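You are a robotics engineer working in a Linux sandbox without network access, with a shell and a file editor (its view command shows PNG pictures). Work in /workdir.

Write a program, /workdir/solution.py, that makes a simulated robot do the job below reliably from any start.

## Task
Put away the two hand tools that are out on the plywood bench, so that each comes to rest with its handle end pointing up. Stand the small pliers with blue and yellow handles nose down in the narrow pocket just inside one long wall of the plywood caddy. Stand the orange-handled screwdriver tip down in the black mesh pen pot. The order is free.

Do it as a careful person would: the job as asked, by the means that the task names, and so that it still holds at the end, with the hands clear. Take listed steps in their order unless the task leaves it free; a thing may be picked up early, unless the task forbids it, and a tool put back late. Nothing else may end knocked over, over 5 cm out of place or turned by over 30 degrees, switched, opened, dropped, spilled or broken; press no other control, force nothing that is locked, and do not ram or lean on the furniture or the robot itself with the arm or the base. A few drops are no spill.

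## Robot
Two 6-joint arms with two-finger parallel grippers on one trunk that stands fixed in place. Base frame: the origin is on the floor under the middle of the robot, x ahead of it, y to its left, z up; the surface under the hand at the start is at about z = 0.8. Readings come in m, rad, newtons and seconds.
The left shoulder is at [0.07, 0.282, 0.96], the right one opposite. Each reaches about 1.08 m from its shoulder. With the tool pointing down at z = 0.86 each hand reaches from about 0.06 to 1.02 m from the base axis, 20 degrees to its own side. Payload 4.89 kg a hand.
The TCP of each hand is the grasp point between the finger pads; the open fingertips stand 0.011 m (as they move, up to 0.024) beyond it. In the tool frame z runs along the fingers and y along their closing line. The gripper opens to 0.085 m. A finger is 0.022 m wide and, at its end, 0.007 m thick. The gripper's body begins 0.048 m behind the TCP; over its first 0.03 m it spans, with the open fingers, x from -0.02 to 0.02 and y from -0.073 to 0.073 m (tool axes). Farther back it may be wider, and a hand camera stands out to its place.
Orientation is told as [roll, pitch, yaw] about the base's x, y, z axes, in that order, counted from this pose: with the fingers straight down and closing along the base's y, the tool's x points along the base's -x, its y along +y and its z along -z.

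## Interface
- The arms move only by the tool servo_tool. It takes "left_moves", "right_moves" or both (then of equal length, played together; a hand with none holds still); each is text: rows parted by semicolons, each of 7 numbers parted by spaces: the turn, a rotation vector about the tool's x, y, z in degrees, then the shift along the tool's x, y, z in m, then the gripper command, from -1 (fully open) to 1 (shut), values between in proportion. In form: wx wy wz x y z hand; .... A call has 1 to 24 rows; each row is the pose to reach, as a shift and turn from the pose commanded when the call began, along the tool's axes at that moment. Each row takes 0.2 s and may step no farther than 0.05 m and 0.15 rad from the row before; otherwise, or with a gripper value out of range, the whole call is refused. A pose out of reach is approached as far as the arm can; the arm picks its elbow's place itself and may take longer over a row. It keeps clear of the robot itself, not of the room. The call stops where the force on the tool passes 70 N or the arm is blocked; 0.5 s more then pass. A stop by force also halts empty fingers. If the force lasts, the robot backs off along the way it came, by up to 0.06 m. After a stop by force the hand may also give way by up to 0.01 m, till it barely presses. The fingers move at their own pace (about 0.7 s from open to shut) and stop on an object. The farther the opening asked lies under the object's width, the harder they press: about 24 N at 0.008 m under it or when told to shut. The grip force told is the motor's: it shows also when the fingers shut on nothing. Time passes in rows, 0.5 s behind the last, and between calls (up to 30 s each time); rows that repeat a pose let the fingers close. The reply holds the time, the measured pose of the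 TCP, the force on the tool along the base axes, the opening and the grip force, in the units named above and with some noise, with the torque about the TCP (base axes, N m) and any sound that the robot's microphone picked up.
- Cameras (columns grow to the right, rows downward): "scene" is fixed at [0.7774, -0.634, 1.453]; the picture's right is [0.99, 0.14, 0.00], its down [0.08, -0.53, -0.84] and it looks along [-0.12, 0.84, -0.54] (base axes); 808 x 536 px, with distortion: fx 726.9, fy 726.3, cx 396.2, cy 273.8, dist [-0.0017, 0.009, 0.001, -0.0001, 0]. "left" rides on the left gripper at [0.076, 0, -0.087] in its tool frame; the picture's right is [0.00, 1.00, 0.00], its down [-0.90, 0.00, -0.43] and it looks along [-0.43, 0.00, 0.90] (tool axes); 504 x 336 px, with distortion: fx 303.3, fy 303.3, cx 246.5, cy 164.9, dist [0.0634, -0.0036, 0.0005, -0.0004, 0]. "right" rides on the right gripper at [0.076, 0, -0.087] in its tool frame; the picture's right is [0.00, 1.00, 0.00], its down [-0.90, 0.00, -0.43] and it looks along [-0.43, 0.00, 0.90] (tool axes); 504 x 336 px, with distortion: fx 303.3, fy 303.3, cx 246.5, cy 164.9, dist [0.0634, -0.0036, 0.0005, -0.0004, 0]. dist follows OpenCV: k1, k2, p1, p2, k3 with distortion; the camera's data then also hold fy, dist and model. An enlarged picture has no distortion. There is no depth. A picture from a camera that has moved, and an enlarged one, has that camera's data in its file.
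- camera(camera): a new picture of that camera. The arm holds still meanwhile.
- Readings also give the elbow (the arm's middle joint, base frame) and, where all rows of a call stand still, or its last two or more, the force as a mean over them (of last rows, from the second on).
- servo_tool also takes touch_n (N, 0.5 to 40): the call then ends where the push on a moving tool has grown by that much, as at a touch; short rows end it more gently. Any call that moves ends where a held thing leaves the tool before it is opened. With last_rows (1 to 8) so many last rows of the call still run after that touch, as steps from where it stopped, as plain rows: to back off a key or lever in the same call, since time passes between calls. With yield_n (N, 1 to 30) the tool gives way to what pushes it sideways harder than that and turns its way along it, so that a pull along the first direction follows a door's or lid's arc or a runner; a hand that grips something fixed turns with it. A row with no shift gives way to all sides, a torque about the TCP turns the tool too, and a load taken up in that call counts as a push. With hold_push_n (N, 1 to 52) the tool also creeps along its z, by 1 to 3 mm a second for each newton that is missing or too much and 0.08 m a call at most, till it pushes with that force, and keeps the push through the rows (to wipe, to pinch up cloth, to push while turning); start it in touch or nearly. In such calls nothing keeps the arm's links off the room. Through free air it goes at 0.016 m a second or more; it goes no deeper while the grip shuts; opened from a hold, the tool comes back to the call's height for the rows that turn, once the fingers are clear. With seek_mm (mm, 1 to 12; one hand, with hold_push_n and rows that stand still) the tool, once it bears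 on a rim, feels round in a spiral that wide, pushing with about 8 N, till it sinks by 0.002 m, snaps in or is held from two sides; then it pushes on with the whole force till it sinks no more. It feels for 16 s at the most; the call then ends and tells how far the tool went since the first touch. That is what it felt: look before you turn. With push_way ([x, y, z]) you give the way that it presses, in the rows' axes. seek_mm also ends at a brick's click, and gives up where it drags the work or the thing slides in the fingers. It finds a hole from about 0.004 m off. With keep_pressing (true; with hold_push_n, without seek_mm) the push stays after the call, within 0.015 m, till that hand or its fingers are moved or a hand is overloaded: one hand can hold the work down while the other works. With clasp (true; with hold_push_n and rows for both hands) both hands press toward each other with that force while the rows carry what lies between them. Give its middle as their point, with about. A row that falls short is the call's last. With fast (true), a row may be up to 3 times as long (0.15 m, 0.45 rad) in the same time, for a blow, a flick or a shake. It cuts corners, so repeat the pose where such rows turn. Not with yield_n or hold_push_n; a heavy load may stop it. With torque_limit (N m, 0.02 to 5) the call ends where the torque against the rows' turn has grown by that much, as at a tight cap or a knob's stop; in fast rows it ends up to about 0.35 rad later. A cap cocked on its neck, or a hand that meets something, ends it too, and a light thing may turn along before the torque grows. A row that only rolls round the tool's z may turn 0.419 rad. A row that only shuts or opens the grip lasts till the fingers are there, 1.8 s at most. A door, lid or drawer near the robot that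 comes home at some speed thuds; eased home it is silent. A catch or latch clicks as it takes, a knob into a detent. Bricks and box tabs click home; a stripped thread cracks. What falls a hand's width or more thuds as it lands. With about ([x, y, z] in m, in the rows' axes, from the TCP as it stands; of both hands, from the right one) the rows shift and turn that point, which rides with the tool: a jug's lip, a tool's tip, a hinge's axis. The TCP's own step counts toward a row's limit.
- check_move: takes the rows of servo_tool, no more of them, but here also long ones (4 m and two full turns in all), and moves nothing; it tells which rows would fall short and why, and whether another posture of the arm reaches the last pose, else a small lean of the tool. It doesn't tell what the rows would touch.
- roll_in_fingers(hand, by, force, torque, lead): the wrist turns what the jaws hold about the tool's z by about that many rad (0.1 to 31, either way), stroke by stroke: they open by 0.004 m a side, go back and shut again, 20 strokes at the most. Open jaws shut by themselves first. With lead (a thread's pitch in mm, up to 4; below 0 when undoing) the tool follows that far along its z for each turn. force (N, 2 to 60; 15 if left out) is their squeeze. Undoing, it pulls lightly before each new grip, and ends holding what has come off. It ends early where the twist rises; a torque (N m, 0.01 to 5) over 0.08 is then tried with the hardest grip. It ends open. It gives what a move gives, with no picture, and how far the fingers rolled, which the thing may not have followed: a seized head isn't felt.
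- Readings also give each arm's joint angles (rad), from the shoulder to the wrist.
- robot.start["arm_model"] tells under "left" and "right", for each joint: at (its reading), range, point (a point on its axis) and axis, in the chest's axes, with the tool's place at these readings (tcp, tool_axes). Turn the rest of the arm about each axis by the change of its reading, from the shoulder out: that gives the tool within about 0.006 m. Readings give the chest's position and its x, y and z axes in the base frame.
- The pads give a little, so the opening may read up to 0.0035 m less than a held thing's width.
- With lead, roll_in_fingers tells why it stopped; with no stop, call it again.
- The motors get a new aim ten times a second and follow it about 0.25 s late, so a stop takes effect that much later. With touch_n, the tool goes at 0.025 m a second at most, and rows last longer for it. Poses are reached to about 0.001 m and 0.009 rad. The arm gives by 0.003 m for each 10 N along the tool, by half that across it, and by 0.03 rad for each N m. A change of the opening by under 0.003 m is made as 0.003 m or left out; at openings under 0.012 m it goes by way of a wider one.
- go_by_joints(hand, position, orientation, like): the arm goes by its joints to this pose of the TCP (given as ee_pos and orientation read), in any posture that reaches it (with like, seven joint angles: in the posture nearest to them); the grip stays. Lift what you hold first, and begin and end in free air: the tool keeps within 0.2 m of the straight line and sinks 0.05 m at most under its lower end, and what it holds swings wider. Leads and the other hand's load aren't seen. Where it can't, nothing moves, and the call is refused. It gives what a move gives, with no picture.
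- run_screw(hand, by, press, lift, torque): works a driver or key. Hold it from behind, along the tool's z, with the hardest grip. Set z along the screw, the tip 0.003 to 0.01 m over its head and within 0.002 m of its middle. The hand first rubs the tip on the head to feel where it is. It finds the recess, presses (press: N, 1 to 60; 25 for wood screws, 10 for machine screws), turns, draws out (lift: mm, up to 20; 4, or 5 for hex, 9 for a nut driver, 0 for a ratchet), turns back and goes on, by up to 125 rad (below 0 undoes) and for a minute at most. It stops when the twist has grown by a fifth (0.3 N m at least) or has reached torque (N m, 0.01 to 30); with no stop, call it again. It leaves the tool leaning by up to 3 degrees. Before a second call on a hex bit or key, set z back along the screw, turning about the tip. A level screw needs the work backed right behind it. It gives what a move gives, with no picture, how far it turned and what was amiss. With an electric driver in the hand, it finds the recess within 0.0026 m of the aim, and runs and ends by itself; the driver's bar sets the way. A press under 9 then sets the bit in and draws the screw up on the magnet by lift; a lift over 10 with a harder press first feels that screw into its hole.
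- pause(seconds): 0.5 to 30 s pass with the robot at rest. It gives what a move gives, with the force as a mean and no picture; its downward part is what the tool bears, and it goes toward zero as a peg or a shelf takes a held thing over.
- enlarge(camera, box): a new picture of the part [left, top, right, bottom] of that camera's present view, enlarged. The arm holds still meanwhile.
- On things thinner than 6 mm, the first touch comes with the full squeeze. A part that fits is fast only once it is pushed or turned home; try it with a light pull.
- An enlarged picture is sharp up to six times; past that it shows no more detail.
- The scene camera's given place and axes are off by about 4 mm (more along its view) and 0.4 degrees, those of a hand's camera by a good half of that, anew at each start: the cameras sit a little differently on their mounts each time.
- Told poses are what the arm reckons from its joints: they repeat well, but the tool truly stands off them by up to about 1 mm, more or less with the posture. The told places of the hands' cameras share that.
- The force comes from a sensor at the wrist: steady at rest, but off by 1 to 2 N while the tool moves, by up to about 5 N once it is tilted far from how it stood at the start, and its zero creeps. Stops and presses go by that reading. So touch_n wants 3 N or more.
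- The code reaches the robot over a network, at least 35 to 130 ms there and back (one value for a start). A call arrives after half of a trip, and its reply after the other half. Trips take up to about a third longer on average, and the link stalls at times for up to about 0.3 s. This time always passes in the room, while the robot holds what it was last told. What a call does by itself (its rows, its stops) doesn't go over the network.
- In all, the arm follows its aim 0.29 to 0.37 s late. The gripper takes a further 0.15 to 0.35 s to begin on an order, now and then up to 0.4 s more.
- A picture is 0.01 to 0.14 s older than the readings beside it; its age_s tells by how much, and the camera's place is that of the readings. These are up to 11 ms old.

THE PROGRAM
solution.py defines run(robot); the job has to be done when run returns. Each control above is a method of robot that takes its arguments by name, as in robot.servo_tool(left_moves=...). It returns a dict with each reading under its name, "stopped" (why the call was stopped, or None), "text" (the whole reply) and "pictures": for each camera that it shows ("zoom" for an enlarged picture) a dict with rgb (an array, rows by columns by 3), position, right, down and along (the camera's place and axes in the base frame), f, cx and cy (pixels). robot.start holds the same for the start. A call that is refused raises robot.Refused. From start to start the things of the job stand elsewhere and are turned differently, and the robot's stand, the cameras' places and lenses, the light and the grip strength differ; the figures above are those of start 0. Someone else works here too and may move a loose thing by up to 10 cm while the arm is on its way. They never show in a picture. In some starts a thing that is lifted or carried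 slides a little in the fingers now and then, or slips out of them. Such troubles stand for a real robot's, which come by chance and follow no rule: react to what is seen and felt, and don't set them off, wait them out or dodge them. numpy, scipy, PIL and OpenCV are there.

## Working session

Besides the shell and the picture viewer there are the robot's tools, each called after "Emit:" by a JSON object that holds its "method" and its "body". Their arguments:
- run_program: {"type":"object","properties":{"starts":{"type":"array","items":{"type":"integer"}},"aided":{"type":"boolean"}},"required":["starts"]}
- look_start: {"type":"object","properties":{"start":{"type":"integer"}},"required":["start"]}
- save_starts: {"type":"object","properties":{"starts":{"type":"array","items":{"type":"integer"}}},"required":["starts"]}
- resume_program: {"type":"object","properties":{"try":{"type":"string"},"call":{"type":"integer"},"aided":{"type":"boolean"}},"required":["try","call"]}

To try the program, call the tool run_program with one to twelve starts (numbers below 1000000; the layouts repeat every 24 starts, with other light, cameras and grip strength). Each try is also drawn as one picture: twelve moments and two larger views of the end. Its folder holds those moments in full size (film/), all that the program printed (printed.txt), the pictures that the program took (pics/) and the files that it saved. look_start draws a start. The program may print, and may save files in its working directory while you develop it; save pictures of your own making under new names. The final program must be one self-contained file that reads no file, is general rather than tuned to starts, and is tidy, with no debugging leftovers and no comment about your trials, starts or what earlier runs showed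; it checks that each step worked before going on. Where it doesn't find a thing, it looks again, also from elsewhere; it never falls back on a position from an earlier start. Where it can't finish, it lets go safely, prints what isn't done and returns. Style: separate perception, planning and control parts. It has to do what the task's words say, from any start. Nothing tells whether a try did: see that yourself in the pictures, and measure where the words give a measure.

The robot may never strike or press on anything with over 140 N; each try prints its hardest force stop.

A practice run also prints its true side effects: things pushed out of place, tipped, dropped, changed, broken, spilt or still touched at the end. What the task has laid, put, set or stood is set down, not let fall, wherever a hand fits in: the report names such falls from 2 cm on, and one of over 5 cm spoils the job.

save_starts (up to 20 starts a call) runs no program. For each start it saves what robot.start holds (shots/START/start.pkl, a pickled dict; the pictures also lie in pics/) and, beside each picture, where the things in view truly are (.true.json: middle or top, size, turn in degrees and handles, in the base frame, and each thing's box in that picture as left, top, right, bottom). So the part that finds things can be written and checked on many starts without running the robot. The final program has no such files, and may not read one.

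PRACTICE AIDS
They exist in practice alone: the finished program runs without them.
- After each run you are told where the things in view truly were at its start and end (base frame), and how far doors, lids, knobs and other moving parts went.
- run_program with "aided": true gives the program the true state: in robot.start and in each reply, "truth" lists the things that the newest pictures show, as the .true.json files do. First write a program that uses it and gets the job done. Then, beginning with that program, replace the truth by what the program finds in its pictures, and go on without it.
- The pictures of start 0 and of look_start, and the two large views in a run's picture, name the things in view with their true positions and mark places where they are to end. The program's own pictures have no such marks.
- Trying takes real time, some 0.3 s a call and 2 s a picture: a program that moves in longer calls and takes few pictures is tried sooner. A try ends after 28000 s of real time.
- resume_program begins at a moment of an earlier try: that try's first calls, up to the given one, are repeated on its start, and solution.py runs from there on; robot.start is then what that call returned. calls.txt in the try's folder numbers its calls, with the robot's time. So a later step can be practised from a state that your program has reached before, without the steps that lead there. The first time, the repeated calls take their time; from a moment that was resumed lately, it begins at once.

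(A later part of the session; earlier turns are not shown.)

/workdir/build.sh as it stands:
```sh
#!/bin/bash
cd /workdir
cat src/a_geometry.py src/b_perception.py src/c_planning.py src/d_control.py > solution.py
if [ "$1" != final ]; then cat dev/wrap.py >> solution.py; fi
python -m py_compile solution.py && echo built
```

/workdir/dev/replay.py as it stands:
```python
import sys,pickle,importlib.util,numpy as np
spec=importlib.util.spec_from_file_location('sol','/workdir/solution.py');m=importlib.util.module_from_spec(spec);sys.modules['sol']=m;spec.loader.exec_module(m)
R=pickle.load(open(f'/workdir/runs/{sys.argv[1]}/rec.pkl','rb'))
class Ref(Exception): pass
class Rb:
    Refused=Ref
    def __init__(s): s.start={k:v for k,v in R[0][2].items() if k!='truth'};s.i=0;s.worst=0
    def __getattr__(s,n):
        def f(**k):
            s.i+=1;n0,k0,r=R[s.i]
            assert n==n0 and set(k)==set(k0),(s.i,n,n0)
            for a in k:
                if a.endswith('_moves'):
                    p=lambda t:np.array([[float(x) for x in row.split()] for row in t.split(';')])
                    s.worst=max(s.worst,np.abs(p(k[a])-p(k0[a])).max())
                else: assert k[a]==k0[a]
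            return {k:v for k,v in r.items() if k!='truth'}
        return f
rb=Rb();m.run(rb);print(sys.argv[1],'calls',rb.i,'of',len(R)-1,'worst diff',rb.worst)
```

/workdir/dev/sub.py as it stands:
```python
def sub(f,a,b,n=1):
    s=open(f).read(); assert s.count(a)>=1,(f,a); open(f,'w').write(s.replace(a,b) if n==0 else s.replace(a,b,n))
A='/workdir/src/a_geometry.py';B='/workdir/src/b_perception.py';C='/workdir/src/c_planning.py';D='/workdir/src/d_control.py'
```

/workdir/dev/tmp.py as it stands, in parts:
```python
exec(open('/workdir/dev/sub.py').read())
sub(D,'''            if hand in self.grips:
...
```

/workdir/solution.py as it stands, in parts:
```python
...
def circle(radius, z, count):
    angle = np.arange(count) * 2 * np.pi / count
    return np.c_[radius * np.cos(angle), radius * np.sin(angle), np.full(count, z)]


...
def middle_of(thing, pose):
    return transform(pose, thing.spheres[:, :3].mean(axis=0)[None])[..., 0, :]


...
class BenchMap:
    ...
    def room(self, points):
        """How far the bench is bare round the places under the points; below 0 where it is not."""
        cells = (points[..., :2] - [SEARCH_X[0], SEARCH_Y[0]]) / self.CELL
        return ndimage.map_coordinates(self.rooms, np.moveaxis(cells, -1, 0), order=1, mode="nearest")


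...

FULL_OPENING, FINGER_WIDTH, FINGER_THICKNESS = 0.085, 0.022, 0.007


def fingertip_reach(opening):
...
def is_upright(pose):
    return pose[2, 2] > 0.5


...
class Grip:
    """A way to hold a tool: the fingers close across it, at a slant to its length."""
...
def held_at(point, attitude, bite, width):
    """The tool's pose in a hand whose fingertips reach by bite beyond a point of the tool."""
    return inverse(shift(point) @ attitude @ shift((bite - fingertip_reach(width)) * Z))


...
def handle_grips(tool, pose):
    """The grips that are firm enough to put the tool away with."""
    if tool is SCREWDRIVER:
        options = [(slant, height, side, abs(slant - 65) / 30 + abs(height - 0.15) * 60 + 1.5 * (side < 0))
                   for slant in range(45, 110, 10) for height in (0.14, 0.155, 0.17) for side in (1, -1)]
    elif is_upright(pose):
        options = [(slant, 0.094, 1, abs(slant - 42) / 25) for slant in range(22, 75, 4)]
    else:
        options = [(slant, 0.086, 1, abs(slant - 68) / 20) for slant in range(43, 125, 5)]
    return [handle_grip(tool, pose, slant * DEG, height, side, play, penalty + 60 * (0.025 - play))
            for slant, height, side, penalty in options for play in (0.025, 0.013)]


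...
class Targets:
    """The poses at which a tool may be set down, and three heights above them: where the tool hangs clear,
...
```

View /workdir/runs/024_start103/film.png

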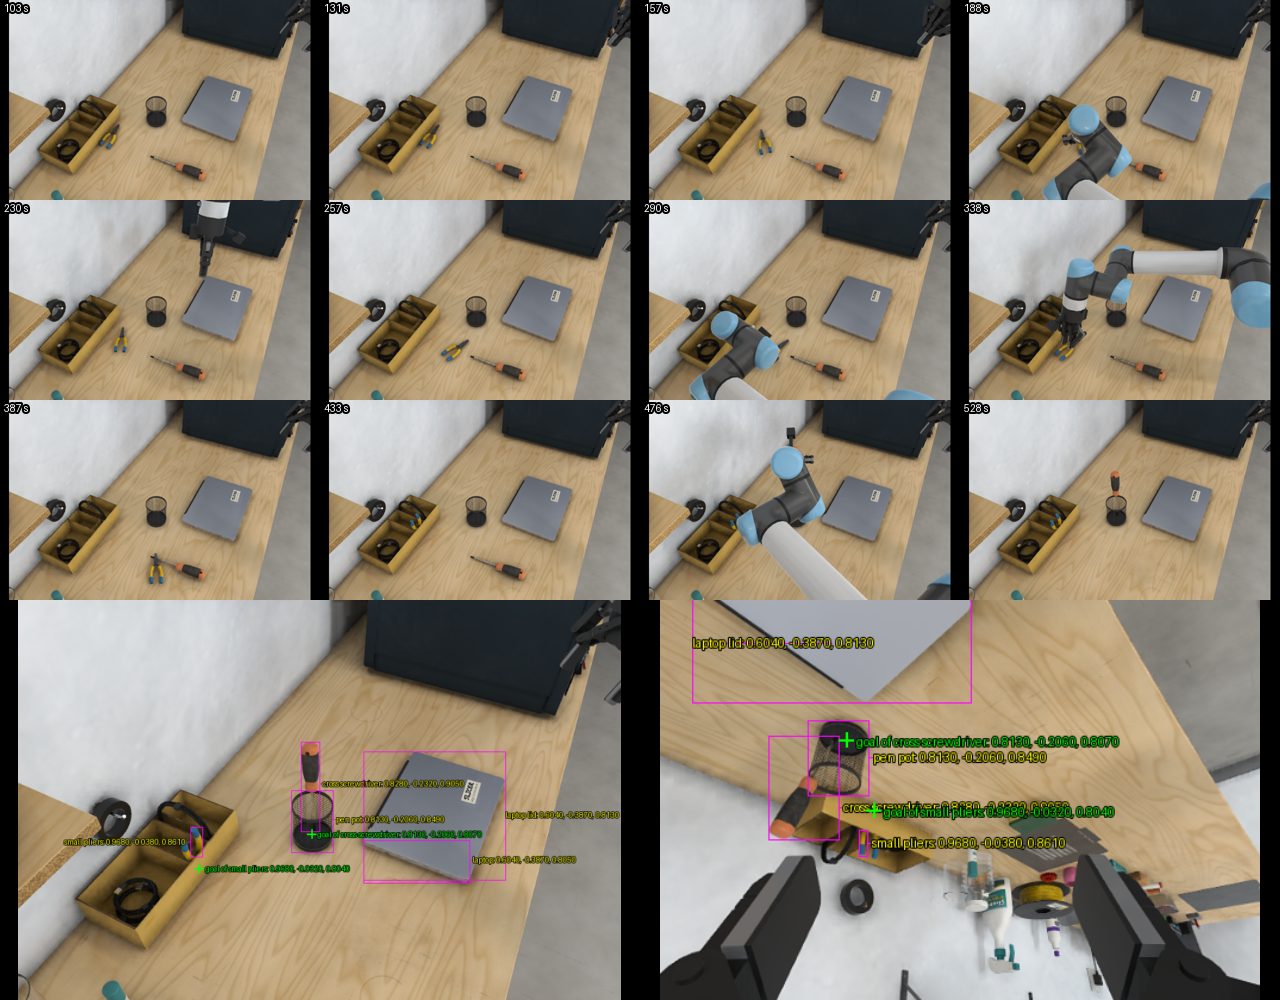

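```bash
cd /workdir && ./build.sh final && awk 'length>120{print NR": "$0}' solution.py; sed -n '/^def awkward_attitudes/,/^def like_poses/p;/^def ways_out/,/^def way_back/p' solution.py; sed -n '/    def reach_for/,/    def lift/p;/# The whole job/,$p' solution.py
```

```text
built
961:         grip = Grip(tool, held_at(point, attitude, bite, width), width, opening, penalty + 300 * max(0.005 - overlap, 0))
def awkward_attitudes(tool, slants, rolls, spins):
    """Ways to come at the thin parts of a tool: (point, width, slant, the hand's attitude, penalty)."""
    for (*point, width), slant, roll, spin in itertools.product(tool.thin_parts, slants, rolls, spins):
        penalty = 5 + abs(slant - 90) / 40 + abs(roll) / 30 + 10 * (tool.length - point[2])
        yield point, width, slant * DEG, turn(Z, roll * DEG) @ slanted(slant * DEG, 1) @ turn(Z, spin * DEG), penalty


def drop_of_corners(attitude, opening):
    """How far the fingertips' lowest corner is under their middle, for an attitude in the base frame."""
    return np.abs(attitude[2, :2]) @ [FINGER_WIDTH / 2, opening / 2 + FINGER_THICKNESS]


def narrow_grips(tool, pose):
    """Grips on the thin parts of a tool. They need less room, and serve to get it out of a corner."""
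    pose = like_poses(tool, pose)[0]
    options = awkward_attitudes(tool, range(30, 131, 20), range(-30, 31, 15), (0, 180))
    for point, width, slant, attitude, penalty in options:
        hand, opening = pose @ shift(point) @ attitude, width + 0.012
        room = hand[2, 3] - BENCH_Z - drop_of_corners(hand, opening) - 0.001
        bite = min(0.008, room / max(-hand[2, 2], 0.1))
        overlap = bite * np.sin(slant) + FINGER_WIDTH / 2 * abs(np.cos(slant))
        grip = Grip(tool, held_at(point, attitude, bite, width), width, opening, penalty + 300 * max(0.005 - overlap, 0))
        if overlap > 0.001 and grip.own_gap() > 0:
            yield grip


def hook_grips(tool, pose, way):
    """The shut fingers just above the bench and behind a thin part of a lying tool, to draw it along a way."""
    pose = like_poses(tool, pose)[0]
    options = awkward_attitudes(tool, (70, 90, 110), range(-45, 46, 15), range(0, 360, 90))
    for point, _, _, attitude, penalty in options:
        tips = pose @ shift(point) @ attitude
        tips[2, 3] = BENCH_Z + drop_of_corners(tips, 0) + 0.002
        hands = shift(-np.outer(np.arange(0.008, 0.026, 0.002), way)) @ tips @ shift(-fingertip_reach(0) * Z)
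        grips = (Grip(tool, inverse(hand) @ pose, 0, 0, penalty) for hand in hands)
        yield from itertools.islice((grip for grip in grips if grip.own_gap() > 0.002), 1)


def like_poses(tool, pose):
def ways_out(tool, pose, bench):
    """The steps that would slide a lying tool onto a bare part of the bench, each with its target, best first."""
    steps = circle(0.08, 0, 12)
    poses = shift(steps) @ like_poses(tool, pose)[0]
    room = bench.room(transform(poses, tool.spheres[::5, :3])).min(axis=1)
    remoteness = np.linalg.norm(middle_of(tool, poses)[:, :2] - [0.65, 0], axis=1)
    return [(steps[i], Targets(poses[[i]], np.zeros(1), (0.01, 0, 0))) for i in np.argsort(remoteness - room)
            if room[i] > 0 and not is_upright(pose)]


def way_back(tool, on):
    def reach_for(self, pick):
        """Go before the tool, line up with it and bring the fingers to it."""
        hand, grip, tool, body = pick.hand, pick.grip, pick.grip.tool, self.body
        self.poses[tool] = pick.pose
        self.tried[tool].append(pick)
        body.set_opening(hand, grip.opening)
        body.move(hand, pick.route)
        pose = self.look_before_gripping(hand, tool, 0.025)
        if pick_clearance(self.space(hand, tool), pose, grip) < -0.004:
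            raise Setback(f"too little room round the {tool.name}")
        before, _, on, _ = pick_poses(pose, grip)
        body.move(hand, [before], 0.01)
        stopped = body.follow(hand, [on], 0.004, touch_n=5)
        if gap_between(body.pose(hand), on)[0] > (0.006 if is_upright(pose) else tool.depth):
            raise Setback(f"the hand did not get to the {tool.name}: {stopped}")

    def take(self, pick):
        """Put the fingers round the tool, grip it and lift it."""
        hand, grip, tool, body = pick.hand, pick.grip, pick.grip.tool, self.body
        self.reach_for(pick)
        self.grips[hand] = replace(grip, held=inverse(body.pose(hand)) @ self.look_before_gripping(hand, tool, 0.015))
        body.set_opening(hand, 0)
        if not body.is_holding(hand) or abs(body.opening(hand) - grip.width) > 0.005:
            body.set_opening(hand, grip.opening)
            raise Setback(f"the fingers did not close on the {tool.name} as planned")
        del self.poses[tool]
        self.seen.discard(tool)
        self.set_in.discard(tool)
        self.lift(hand)

    def drag(self, pick, step):
        """Put the shut fingers behind the tool and draw it along the bench."""
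        hand, grip, body = pick.hand, pick.grip, self.body
        self.reach_for(pick)
        body.move(hand, [shift(step + 0.001 * Z) @ body.pose(hand)], 0.005, touch_n=8)
        self.poses[grip.tool] = body.pose(hand) @ grip.held
        body.move(hand, pick_poses(self.poses[grip.tool], grip)[:1], 0.01)

    def lift(self, hand):
    # The whole job

    def put_away(self, tool):
        """Returns whether there was a grip for that."""
        pick = self.choose_pick(tool, handle_grips(tool, self.poses[tool]), seats(tool, self.poses[tool.home]))
        if pick:
            self.take(pick)
            self.insert(pick.hand)
            self.set_in.add(tool)
            self.release(pick.hand)
        return bool(pick)

    def draw_out(self, tool):
        """Slide the tool to where it is easier to take. Returns whether there was a way to do that."""
        for step, target in ways_out(tool, self.poses[tool], self.bench):
            pick = self.choose_pick(tool, hook_grips(tool, self.poses[tool], unit(step)), target)
            if pick:
                self.drag(pick, step)
                return True
        return False

    def make_ready(self, tool):
        """Lay the tool down where it is easier to take; without a good grip for that, draw it out.
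        Returns whether either could be tried."""
        grips = [*handle_grips(tool, self.poses[tool]), *narrow_grips(tool, self.poses[tool])]
        pick = self.choose_pick(tool, grips, spare_places(tool, self.bench))
        if (not pick or pick.cost > self.DOUBTFUL_COST) and self.draw_out(tool):
            return True
        if pick:
            self.take(pick)
            self.carry_aside(pick.hand)
            self.lower(pick.hand)
            self.release(pick.hand)
        return bool(pick)

    def advance(self, tools):
        """Make one step with the first tool that can be taken. Returns whether there was one."""
        return any(self.put_away(tool) or not self.is_home(tool) and self.make_ready(tool)
                   for tool in tools if {tool, tool.home} <= self.seen)

    def recover(self, hand):
        """Set down what the hand holds, and draw it out from among the things."""
        for step in (self.lift, self.carry_aside, self.lower, self.release):
            self.body.wait(1.0)
            if hand not in self.grips or not self.body.is_holding(hand):
                break
            with contextlib.suppress(Setback):
                step(hand)
        self.grips.pop(hand, None)
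        pose = self.body.pose(hand)
        if pose[2, 3] < BENCH_Z + 0.13:
            steps = 0.05 * unit([Z - pose[:3, 2], -pose[:3, 2], Z])
            with contextlib.suppress(Setback):
                self.body.move(hand, [plan_stretch(self.space(hand), pose, steps, 0.005)], 0.01)

    def do(self):
        """Work until both tools have been set in and are seen there, or until nothing more can be done."""
        idle_rounds = 0
        for rounds_left in reversed(range(self.ROUNDS)):
            try:
                self.survey(thorough=idle_rounds > 0)
                done = {tool for tool in self.set_in if self.is_home(tool)}
                tools = [tool for tool in TOOLS if tool not in done and len(self.tried[tool]) < self.ATTEMPTS]
                if not tools or not rounds_left or idle_rounds == 2:
                    return
                idle_rounds += not self.advance(tools)
            except Setback as setback:
                print(setback)
                for hand in HANDS:
                    self.recover(hand)


def run(robot):
    job = Job(robot)
    job.do()
    for tool in TOOLS:
        print(f"{'Done' if job.is_home(tool) else 'NOT done'}: the {tool.name} in the {tool.home.name}.")
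```

```bash
cd /workdir && cat > /tmp/e.py <<'E'
exec(open('/workdir/dev/sub.py').read())
sub(C,'''        grip = Grip(tool, held_at(point, attitude, bite, width), width, opening, penalty + 300 * max(0.005 - overlap, 0))
''','''        penalty += 300 * max(0.005 - overlap, 0)
        grip = Grip(tool, held_at(point, attitude, bite, width), width, opening, penalty)
''')
sub(C,'''    steps = circle(0.08, 0, 12)
''','''    if is_upright(pose):
        return []
    steps = circle(0.08, 0, 12)
''')
sub(C,'''    remoteness = np.linalg.norm(middle_of(tool, poses)[:, :2] - [0.65, 0], axis=1)
    return [(steps[i], Targets(poses[[i]], np.zeros(1), (0.01, 0, 0))) for i in np.argsort(remoteness - room)
            if room[i] > 0 and not is_upright(pose)]
''','''    order = np.argsort(np.linalg.norm(middle_of(tool, poses)[:, :2] - EASIEST_REACH, axis=1) - room)
    return [(steps[i], Targets(poses[[i]], np.zeros(1), (0.01, 0, 0))) for i in order if room[i] > 0]
''')
sub(C,'''FULL_OPENING, FINGER_WIDTH, FINGER_THICKNESS = 0.085, 0.022, 0.007
''','''FULL_OPENING, FINGER_WIDTH, FINGER_THICKNESS = 0.085, 0.022, 0.007
EASIEST_REACH = (0.65, 0.0)     # for both hands, on the bench
''')
sub(D,'''        """Returns whether there was a grip for that."""''','''        """Take the tool and stand it in its home. Returns whether there was a grip for that."""''')
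E
python /tmp/e.py && ./build.sh final && awk 'length>120{print NR": "$0}' solution.py; python dev/t6.py 023_start103_0; python dev/replay.py 024_start103 | tail -3; python dev/replay.py 020_start80 | tail -1; rm -rf src_v5; cp -r src src_v5; cp solution.py dev/final_v5.py; grep -n -i -E 'trial|debug|dev|truth|open\(' solution.py
```

```text
built
023_start103_0
   pliers DRAG right [-0.08  0.  ] sl  90 roll -30 tip [-0.002 -0.004  0.085] c 6.4 free 16 (5s) None
   screwd direct left  sl  65 roll -0 top 1 z 0.161 op 0.058 c 1.3 free 29 (3s) gap 27 zmax 1.03 back True
Done: the pliers in the caddy.
Done: the screwdriver in the pen pot.
024_start103 calls 214 of 214 worst diff 0
020_start80 calls 140 of 140 worst diff 0
```

```bash
cd /workdir && ls -la && cmp solution.py dev/final_v5.py && wc -l solution.py && python3 -c "import ast;ast.parse(open('solution.py').read());print('ok')"
```

```text
total 136
drwxr-xr-x  14 agent agent  4096 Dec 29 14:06 .
drwxr-xr-x  22 root  root   4096 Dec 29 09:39 ..
drwxr-xr-x   2 agent agent  4096 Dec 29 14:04 __pycache__
-rwxr-xr-x   1 agent agent   224 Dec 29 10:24 build.sh
drwxr-xr-x   3 agent agent  4096 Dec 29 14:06 dev
drwxr-xr-x   2 agent agent  4096 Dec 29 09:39 pics
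drwxr-xr-x 119 agent agent  4096 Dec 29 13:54 runs
drwxr-xr-x  26 agent agent  4096 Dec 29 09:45 shots
-rw-r--r--   1 agent agent 75506 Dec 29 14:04 solution.py
drwxr-xr-x   2 agent agent  4096 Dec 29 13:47 src
drwxr-xr-x   2 agent agent  4096 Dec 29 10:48 src_v1
drwxr-xr-x   2 agent agent  4096 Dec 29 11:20 src_v2
drwxr-xr-x   2 agent agent  4096 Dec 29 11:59 src_v3
drwxr-xr-x   2 agent agent  4096 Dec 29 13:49 src_v4
drwxr-xr-x   2 agent agent  4096 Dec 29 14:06 src_v5
drwxr-xr-x   3 agent agent  4096 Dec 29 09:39 start0
1518 solution.py
ok
```

Emit:
{"method": "run_program", "body": {"starts": [107,108,109,110,111,112,113,114,115,116,117,118]}}

```text
start 107: the program ran to its end; ended at 236 s after 117 calls; force stops 0; side effects: none; picture: runs/025_start107/film.png
truly, at the start (base frame, m): small pliers middle [0.604, -0.15, 0.856], turned -150.0 degrees; front pocket of the caddy top [0.967, 0.018, 0.804], turned -90.0 degrees; cross screwdriver middle [0.823, 0.102, 0.815], turned 163.0 degrees; pen pot middle [0.626, -0.003, 0.849], turned -96.0 degrees; pliers handle middle [0.624, -0.138, 0.872], turned to 0.0 degrees (shut 0.0, open 28.0); laptop lid middle [0.604, -0.337, 0.813], turned to -0.0 degrees (shut 0.0, open 125.0); laptop middle [0.604, -0.337, 0.805], turned -90.0 degrees; sponge middle [0.71, 0.28, 0.816]; full white filament spool middle [0.97, 0.37, 1.273], turned -90.0 degrees; glue stick middle [0.91, 0.3, 0.848], turned -90.0 degrees; used print sheet middle [0.768, 0.475, 0.801], turned -90.0 degrees
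truly, at the end (base frame, m): small pliers middle [0.967, 0.011, 0.861], turned -90.0 degrees; front pocket of the caddy top [0.967, 0.018, 0.804], turned -90.0 degrees; cross screwdriver middle [0.651, -0.032, 0.905], turned 131.0 degrees; pen pot middle [0.631, -0.009, 0.849], turned -96.0 degrees; laptop lid middle [0.604, -0.337, 0.813], turned to -0.0 degrees (shut 0.0, open 125.0); laptop middle [0.604, -0.337, 0.805], turned -90.0 degrees
truly, parts that move: pliers handle turns from 0 (shut) to 28 (open) degrees: 0 at the start, 0 to 0 on the way, 0 at the end; laptop lid turns from 0 (shut) to 125 (open) degrees: -0 at the start, -0 to -0 on the way, -0 at the end
the screwdriver is not where it was seen before
Done: the pliers in the caddy.
Done: the screwdriver in the pen pot.

start 108: the program ran to its end; ended at 169 s after 85 calls; force stops 0; side effects: none; picture: runs/025_start108/film.png
truly, at the start (base frame, m): small pliers middle [0.608, -0.129, 0.856], turned 120.0 degrees; front pocket of the caddy top [0.917, -0.032, 0.804], turned -90.0 degrees; cross screwdriver middle [0.778, 0.14, 0.815], turned -170.0 degrees; pen pot middle [0.826, -0.12, 0.849], turned 96.0 degrees; pliers handle middle [0.619, -0.149, 0.872], turned to 0.0 degrees (shut 0.0, open 28.0); laptop lid middle [0.554, -0.387, 0.813], turned to -0.0 degrees (shut 0.0, open 125.0); laptop middle [0.554, -0.387, 0.805], turned -90.0 degrees; sponge middle [0.66, 0.23, 0.816]; full white filament spool middle [0.92, 0.32, 1.273], turned -90.0 degrees
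truly, at the end (base frame, m): small pliers middle [0.918, -0.023, 0.859], turned 91.0 degrees; front pocket of the caddy top [0.917, -0.034, 0.804], turned -90.0 degrees; cross screwdriver middle [0.866, -0.11, 0.905], turned -168.0 degrees; pen pot middle [0.837, -0.117, 0.849], turned 100.0 degrees; laptop lid middle [0.554, -0.387, 0.813], turned to -0.0 degrees (shut 0.0, open 125.0); laptop middle [0.554, -0.387, 0.805], turned -90.0 degrees
truly, parts that move: pliers handle turns from 0 (shut) to 28 (open) degrees: 0 at the start, 0 to 0 on the way, 0 at the end; laptop lid turns from 0 (shut) to 125 (open) degrees: -0 at the start, -0 to -0 on the way, -0 at the end; spray cleaner trigger turns from 0 (shut) to 20 (open) degrees: -0 at the start, -0 to -0 on the way, -0 at the end
Done: the pliers in the caddy.
Done: the screwdriver in the pen pot.

start 109: the program ran to its end; ended at 330 s after 177 calls; force stops 0; side effects: none; picture: runs/025_start109/film.png
truly, at the start (base frame, m): small pliers middle [0.465, 0.177, 0.856], turned -43.0 degrees; front pocket of the caddy top [0.917, 0.068, 0.804], turned -90.0 degrees; cross screwdriver middle [0.809, 0.188, 0.815], turned 88.0 degrees; pen pot middle [0.776, -0.081, 0.849], turned 125.0 degrees; pliers handle middle [0.449, 0.192, 0.872], turned to 0.0 degrees (shut 0.0, open 28.0); laptop lid middle [0.554, -0.286, 0.813], turned to -0.0 degrees (shut 0.0, open 125.0); laptop middle [0.554, -0.286, 0.805], turned -90.0 degrees; sponge middle [0.66, 0.33, 0.816]
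truly, at the end (base frame, m): small pliers middle [0.918, 0.062, 0.861], turned -91.0 degrees; front pocket of the caddy top [0.917, 0.068, 0.804], turned -90.0 degrees; cross screwdriver middle [0.818, -0.077, 0.905], turned -179.0 degrees; pen pot middle [0.786, -0.081, 0.849], turned 122.0 degrees; laptop lid middle [0.554, -0.286, 0.813], turned to -0.0 degrees (shut 0.0, open 125.0); laptop middle [0.554, -0.286, 0.805], turned -90.0 degrees
truly, parts that move: pliers handle turns from 0 (shut) to 28 (open) degrees: 0 at the start, 0 to 0 on the way, 0 at the end; laptop lid turns from 0 (shut) to 125 (open) degrees: -0 at the start, -0 to -0 on the way, -0 at the end; spray cleaner trigger turns from 0 (shut) to 20 (open) degrees: -0 at the start, -0 to -0 on the way, -0 at the end
the screwdriver is not where it was seen before
too little room round the screwdriver
the screwdriver is not where it was seen before
Done: the pliers in the caddy.
Done: the screwdriver in the pen pot.

start 110: the program ran to its end; ended at 192 s after 93 calls; force stops 0; side effects: none; picture: runs/025_start110/film.png
truly, at the start (base frame, m): small pliers middle [0.54, -0.046, 0.856], turned 97.0 degrees; front pocket of the caddy top [0.967, 0.018, 0.804], turned -90.0 degrees; cross screwdriver middle [0.67, 0.069, 0.815], turned 42.0 degrees; pen pot middle [0.795, -0.094, 0.849], turned -93.0 degrees; pliers handle middle [0.543, -0.068, 0.872], turned to 0.0 degrees (shut 0.0, open 28.0); laptop lid middle [0.604, -0.337, 0.813], turned to -0.0 degrees (shut 0.0, open 125.0); laptop middle [0.604, -0.337, 0.805], turned -90.0 degrees; sponge middle [0.71, 0.28, 0.816]
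truly, at the end (base frame, m): small pliers middle [0.968, 0.029, 0.859], turned 90.0 degrees; front pocket of the caddy top [0.967, 0.018, 0.804], turned -90.0 degrees; cross screwdriver middle [0.819, -0.125, 0.905], turned 133.0 degrees; pen pot middle [0.8, -0.101, 0.849], turned -91.0 degrees; laptop lid middle [0.604, -0.337, 0.813], turned to -0.0 degrees (shut 0.0, open 125.0); laptop middle [0.604, -0.337, 0.805], turned -90.0 degrees
truly, parts that move: pliers handle turns from 0 (shut) to 28 (open) degrees: 0 at the start, 0 to 0 on the way, 0 at the end; laptop lid turns from 0 (shut) to 125 (open) degrees: -0 at the start, -0 to -0 on the way, -0 at the end
Done: the pliers in the caddy.
Done: the screwdriver in the pen pot.

start 111: the program ran to its end; ended at 163 s after 85 calls; force stops 0; side effects: none; picture: runs/025_start111/film.png
truly, at the start (base frame, m): small pliers middle [0.374, 0.041, 0.856], turned 35.0 degrees; front pocket of the caddy top [0.917, 0.018, 0.804], turned -90.0 degrees; cross screwdriver middle [0.796, 0.201, 0.815], turned 80.0 degrees; pen pot middle [0.829, -0.01, 0.849], turned 7.0 degrees; laptop lid middle [0.554, -0.337, 0.813], turned to -0.0 degrees (shut 0.0, open 125.0); laptop middle [0.554, -0.337, 0.805], turned -90.0 degrees; sponge middle [0.66, 0.28, 0.816]; pliers handle middle [0.356, 0.028, 0.872], turned to 0.0 degrees (shut 0.0, open 28.0); full white filament spool middle [0.92, 0.37, 1.273], turned -90.0 degrees
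truly, at the end (base frame, m): small pliers middle [0.917, 0.009, 0.861], turned -90.0 degrees; front pocket of the caddy top [0.917, 0.015, 0.804], turned -90.0 degrees; cross screwdriver middle [0.859, -0.038, 0.906], turned 132.0 degrees; pen pot middle [0.837, -0.017, 0.849], turned 9.0 degrees; laptop lid middle [0.554, -0.337, 0.813], turned to -0.0 degrees (shut 0.0, open 125.0); laptop middle [0.554, -0.337, 0.805], turned -90.0 degrees
truly, parts that move: laptop lid turns from 0 (shut) to 125 (open) degrees: -0 at the start, -0 to -0 on the way, -0 at the end; pliers handle turns from 0 (shut) to 28 (open) degrees: 0 at the start, 0 to 0 on the way, 0 at the end
Done: the pliers in the caddy.
Done: the screwdriver in the pen pot.

start 112: the program ran to its end; ended at 187 s after 93 calls; force stops 0; side effects: none; picture: runs/025_start112/film.png
truly, at the start (base frame, m): small pliers middle [0.582, 0.074, 0.856], turned 71.0 degrees; front pocket of the caddy top [0.917, 0.018, 0.804], turned -90.0 degrees; cross screwdriver middle [0.769, 0.029, 0.815], turned -57.0 degrees; pen pot middle [0.564, -0.101, 0.849], turned -23.0 degrees; pliers handle middle [0.575, 0.053, 0.872], turned to 0.0 degrees (shut 0.0, open 28.0); laptop lid middle [0.554, -0.337, 0.813], turned to -0.0 degrees (shut 0.0, open 125.0); laptop middle [0.554, -0.337, 0.805], turned -90.0 degrees; sponge middle [0.66, 0.28, 0.816]; used print sheet middle [0.718, 0.475, 0.801], turned -90.0 degrees
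truly, at the end (base frame, m): small pliers middle [0.918, 0.029, 0.859], turned 90.0 degrees; front pocket of the caddy top [0.917, 0.018, 0.804], turned -90.0 degrees; cross screwdriver middle [0.525, -0.105, 0.905], turned 11.0 degrees; pen pot middle [0.557, -0.102, 0.849], turned -28.0 degrees; laptop lid middle [0.554, -0.337, 0.813], turned to -0.0 degrees (shut 0.0, open 125.0); laptop middle [0.554, -0.337, 0.805], turned -90.0 degrees
truly, parts that move: pliers handle turns from 0 (shut) to 28 (open) degrees: 0 at the start, 0 to 0 on the way, 0 at the end; laptop lid turns from 0 (shut) to 125 (open) degrees: -0 at the start, -0 to -0 on the way, -0 at the end
Done: the pliers in the caddy.
Done: the screwdriver in the pen pot.

start 113: the program ran to its end; ended at 165 s after 85 calls; force stops 0; side effects: none; picture: runs/025_start113/film.png
truly, at the start (base frame, m): small pliers middle [0.563, 0.051, 0.856], turned -41.0 degrees; front pocket of the caddy top [0.967, 0.018, 0.804], turned -90.0 degrees; cross screwdriver middle [0.716, 0.003, 0.815], turned 23.0 degrees; pen pot middle [0.83, -0.151, 0.849], turned 46.0 degrees; pliers handle middle [0.546, 0.066, 0.872], turned to 0.0 degrees (shut 0.0, open 28.0); sponge middle [0.71, 0.28, 0.816]; laptop lid middle [0.604, -0.337, 0.813], turned to -0.0 degrees (shut 0.0, open 125.0); laptop middle [0.604, -0.337, 0.805], turned -90.0 degrees
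truly, at the end (base frame, m): small pliers middle [0.966, 0.011, 0.861], turned -90.0 degrees; front pocket of the caddy top [0.967, 0.018, 0.804], turned -90.0 degrees; cross screwdriver middle [0.849, -0.186, 0.906], turned 120.0 degrees; pen pot middle [0.833, -0.16, 0.849], turned 48.0 degrees; laptop lid middle [0.604, -0.337, 0.813], turned to -0.0 degrees (shut 0.0, open 125.0); laptop middle [0.604, -0.337, 0.805], turned -90.0 degrees
truly, parts that move: pliers handle turns from 0 (shut) to 28 (open) degrees: 0 at the start, 0 to 0 on the way, 0 at the end; laptop lid turns from 0 (shut) to 125 (open) degrees: -0 at the start, -0 to -0 on the way, -0 at the end
Done: the pliers in the caddy.
Done: the screwdriver in the pen pot.

start 114: the program ran to its end; ended at 178 s after 87 calls; force stops 0; side effects: none; picture: runs/025_start114/film.png
truly, at the start (base frame, m): small pliers middle [0.751, 0.162, 0.856], turned 63.0 degrees; front pocket of the caddy top [1.017, 0.068, 0.804], turned -90.0 degrees; cross screwdriver middle [0.67, 0.092, 0.815], turned -8.0 degrees; pen pot middle [0.756, -0.056, 0.849], turned -10.0 degrees; laptop lid middle [0.654, -0.286, 0.813], turned to -0.0 degrees (shut 0.0, open 125.0); laptop middle [0.654, -0.286, 0.805], turned -90.0 degrees; pliers handle middle [0.741, 0.142, 0.872], turned to 0.0 degrees (shut 0.0, open 28.0); sponge middle [0.76, 0.33, 0.816]
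truly, at the end (base frame, m): small pliers middle [1.017, 0.08, 0.86], turned 90.0 degrees; front pocket of the caddy top [1.017, 0.068, 0.804], turned -90.0 degrees; cross screwdriver middle [0.782, -0.029, 0.905], turned -136.0 degrees; pen pot middle [0.76, -0.051, 0.849], turned -13.0 degrees
truly, parts that move: laptop lid turns from 0 (shut) to 125 (open) degrees: -0 at the start, -0 to -0 on the way, -0 at the end; pliers handle turns from 0 (shut) to 28 (open) degrees: 0 at the start, 0 to 0 on the way, 0 at the end
Done: the pliers in the caddy.
Done: the screwdriver in the pen pot.

start 115: the program ran to its end; ended at 192 s after 94 calls; force stops 0; side effects: none; picture: runs/025_start115/film.png
truly, at the start (base frame, m): small pliers middle [0.676, 0.033, 0.856], turned 45.0 degrees; front pocket of the caddy top [0.967, 0.068, 0.804], turned -90.0 degrees; cross screwdriver middle [0.744, 0.1, 0.815], turned -98.0 degrees; pen pot middle [0.894, 0.15, 0.849], turned -95.0 degrees; sponge middle [0.71, 0.33, 0.816]; pliers handle middle [0.661, 0.017, 0.872], turned to 0.0 degrees (shut 0.0, open 28.0); laptop lid middle [0.604, -0.286, 0.813], turned to -0.0 degrees (shut 0.0, open 125.0)
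truly, at the end (base frame, m): small pliers middle [0.968, 0.079, 0.859], turned 91.0 degrees; front pocket of the caddy top [0.967, 0.068, 0.804], turned -90.0 degrees; cross screwdriver middle [0.926, 0.164, 0.905], turned -156.0 degrees; pen pot middle [0.897, 0.151, 0.849], turned -95.0 degrees; laptop lid middle [0.604, -0.286, 0.813], turned to -0.0 degrees (shut 0.0, open 125.0); laptop middle [0.604, -0.286, 0.805], turned -90.0 degrees
truly, parts that move: pliers handle turns from 0 (shut) to 28 (open) degrees: 0 at the start, 0 to 0 on the way, 0 at the end; laptop lid turns from 0 (shut) to 125 (open) degrees: -0 at the start, -0 to -0 on the way, -0 at the end
Done: the pliers in the caddy.
Done: the screwdriver in the pen pot.

start 116: the program ran to its end; ended at 265 s after 131 calls; force stops 0; side effects: none; picture: runs/025_start116/film.png
truly, at the start (base frame, m): small pliers middle [0.541, 0.186, 0.856], turned 108.0 degrees; front pocket of the caddy top [1.017, 0.068, 0.804], turned -90.0 degrees; cross screwdriver middle [0.604, 0.128, 0.815], turned -79.0 degrees; pen pot middle [0.927, 0.044, 0.849], turned -130.0 degrees; pliers handle middle [0.548, 0.165, 0.872], turned to 0.0 degrees (shut 0.0, open 28.0)
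truly, at the end (base frame, m): small pliers middle [1.017, 0.079, 0.86], turned 90.0 degrees; front pocket of the caddy top [1.017, 0.068, 0.804], turned -90.0 degrees; cross screwdriver middle [0.961, 0.052, 0.905], turned -171.0 degrees; pen pot middle [0.931, 0.045, 0.849], turned -131.0 degrees
truly, parts that move: pliers handle turns from 0 (shut) to 28 (open) degrees: 0 at the start, 0 to 0 on the way, 0 at the end; laptop lid turns from 0 (shut) to 125 (open) degrees: -0 at the start, -0 to -0 on the way, -0 at the end
the right hand's move ended early: stopped in row 5 (right hand): the held thing left the tool; the commanded pose is now the measured one
Done: the pliers in the caddy.
Done: the screwdriver in the pen pot.

start 117: the program ran to its end; ended at 209 s after 105 calls; force stops 0; side effects: none; picture: runs/025_start117/film.png
truly, at the start (base frame, m): small pliers middle [0.618, 0.075, 0.856], turned -128.0 degrees; front pocket of the caddy top [1.017, 0.068, 0.804], turned -90.0 degrees; cross screwdriver middle [0.896, 0.191, 0.815], turned -45.0 degrees; pen pot middle [0.819, -0.052, 0.849], turned -15.0 degrees; pliers handle middle [0.631, 0.093, 0.872], turned to 0.0 degrees (shut 0.0, open 28.0)
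truly, at the end (base frame, m): small pliers middle [1.018, 0.079, 0.86], turned 90.0 degrees; front pocket of the caddy top [1.017, 0.068, 0.804], turned -90.0 degrees; cross screwdriver middle [0.852, -0.042, 0.905], turned -152.0 degrees; pen pot middle [0.822, -0.051, 0.849], turned -16.0 degrees
truly, parts that move: pliers handle turns from 0 (shut) to 28 (open) degrees: 0 at the start, 0 to 0 on the way, 0 at the end; laptop lid turns from 0 (shut) to 125 (open) degrees: -0 at the start, -0 to -0 on the way, -0 at the end
the screwdriver is not where it was seen before
Done: the pliers in the caddy.
Done: the screwdriver in the pen pot.

start 118: the program ran to its end; ended at 235 s after 116 calls; force stops 0; side effects: none; picture: runs/025_start118/film.png
truly, at the start (base frame, m): small pliers middle [0.7, 0.043, 0.856], turned -178.0 degrees; front pocket of the caddy top [0.967, 0.068, 0.804], turned -90.0 degrees; cross screwdriver middle [0.762, 0.082, 0.815], turned -90.0 degrees; pen pot middle [0.838, 0.107, 0.849], turned -97.0 degrees; pliers handle middle [0.722, 0.044, 0.872], turned to 0.0 degrees (shut 0.0, open 28.0); laptop lid middle [0.604, -0.286, 0.813], turned to -0.0 degrees (shut 0.0, open 125.0); laptop middle [0.604, -0.286, 0.805], turned -90.0 degrees; sponge middle [0.71, 0.33, 0.816]
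truly, at the end (base frame, m): small pliers middle [0.969, 0.08, 0.86], turned 90.0 degrees; front pocket of the caddy top [0.967, 0.068, 0.804], turned -90.0 degrees; cross screwdriver middle [0.876, 0.123, 0.906], turned -160.0 degrees; pen pot middle [0.847, 0.111, 0.849], turned -99.0 degrees; laptop lid middle [0.604, -0.286, 0.813], turned to -0.0 degrees (shut 0.0, open 125.0); laptop middle [0.604, -0.286, 0.805], turned -90.0 degrees
truly, parts that move: pliers handle turns from 0 (shut) to 28 (open) degrees: 0 at the start, 0 to 0 on the way, 0 at the end; laptop lid turns from 0 (shut) to 125 (open) degrees: -0 at the start, -0 to -0 on the way, -0 at the end
the screwdriver is not where it was seen before
Done: the pliers in the caddy.
Done: the screwdriver in the pen pot.
```

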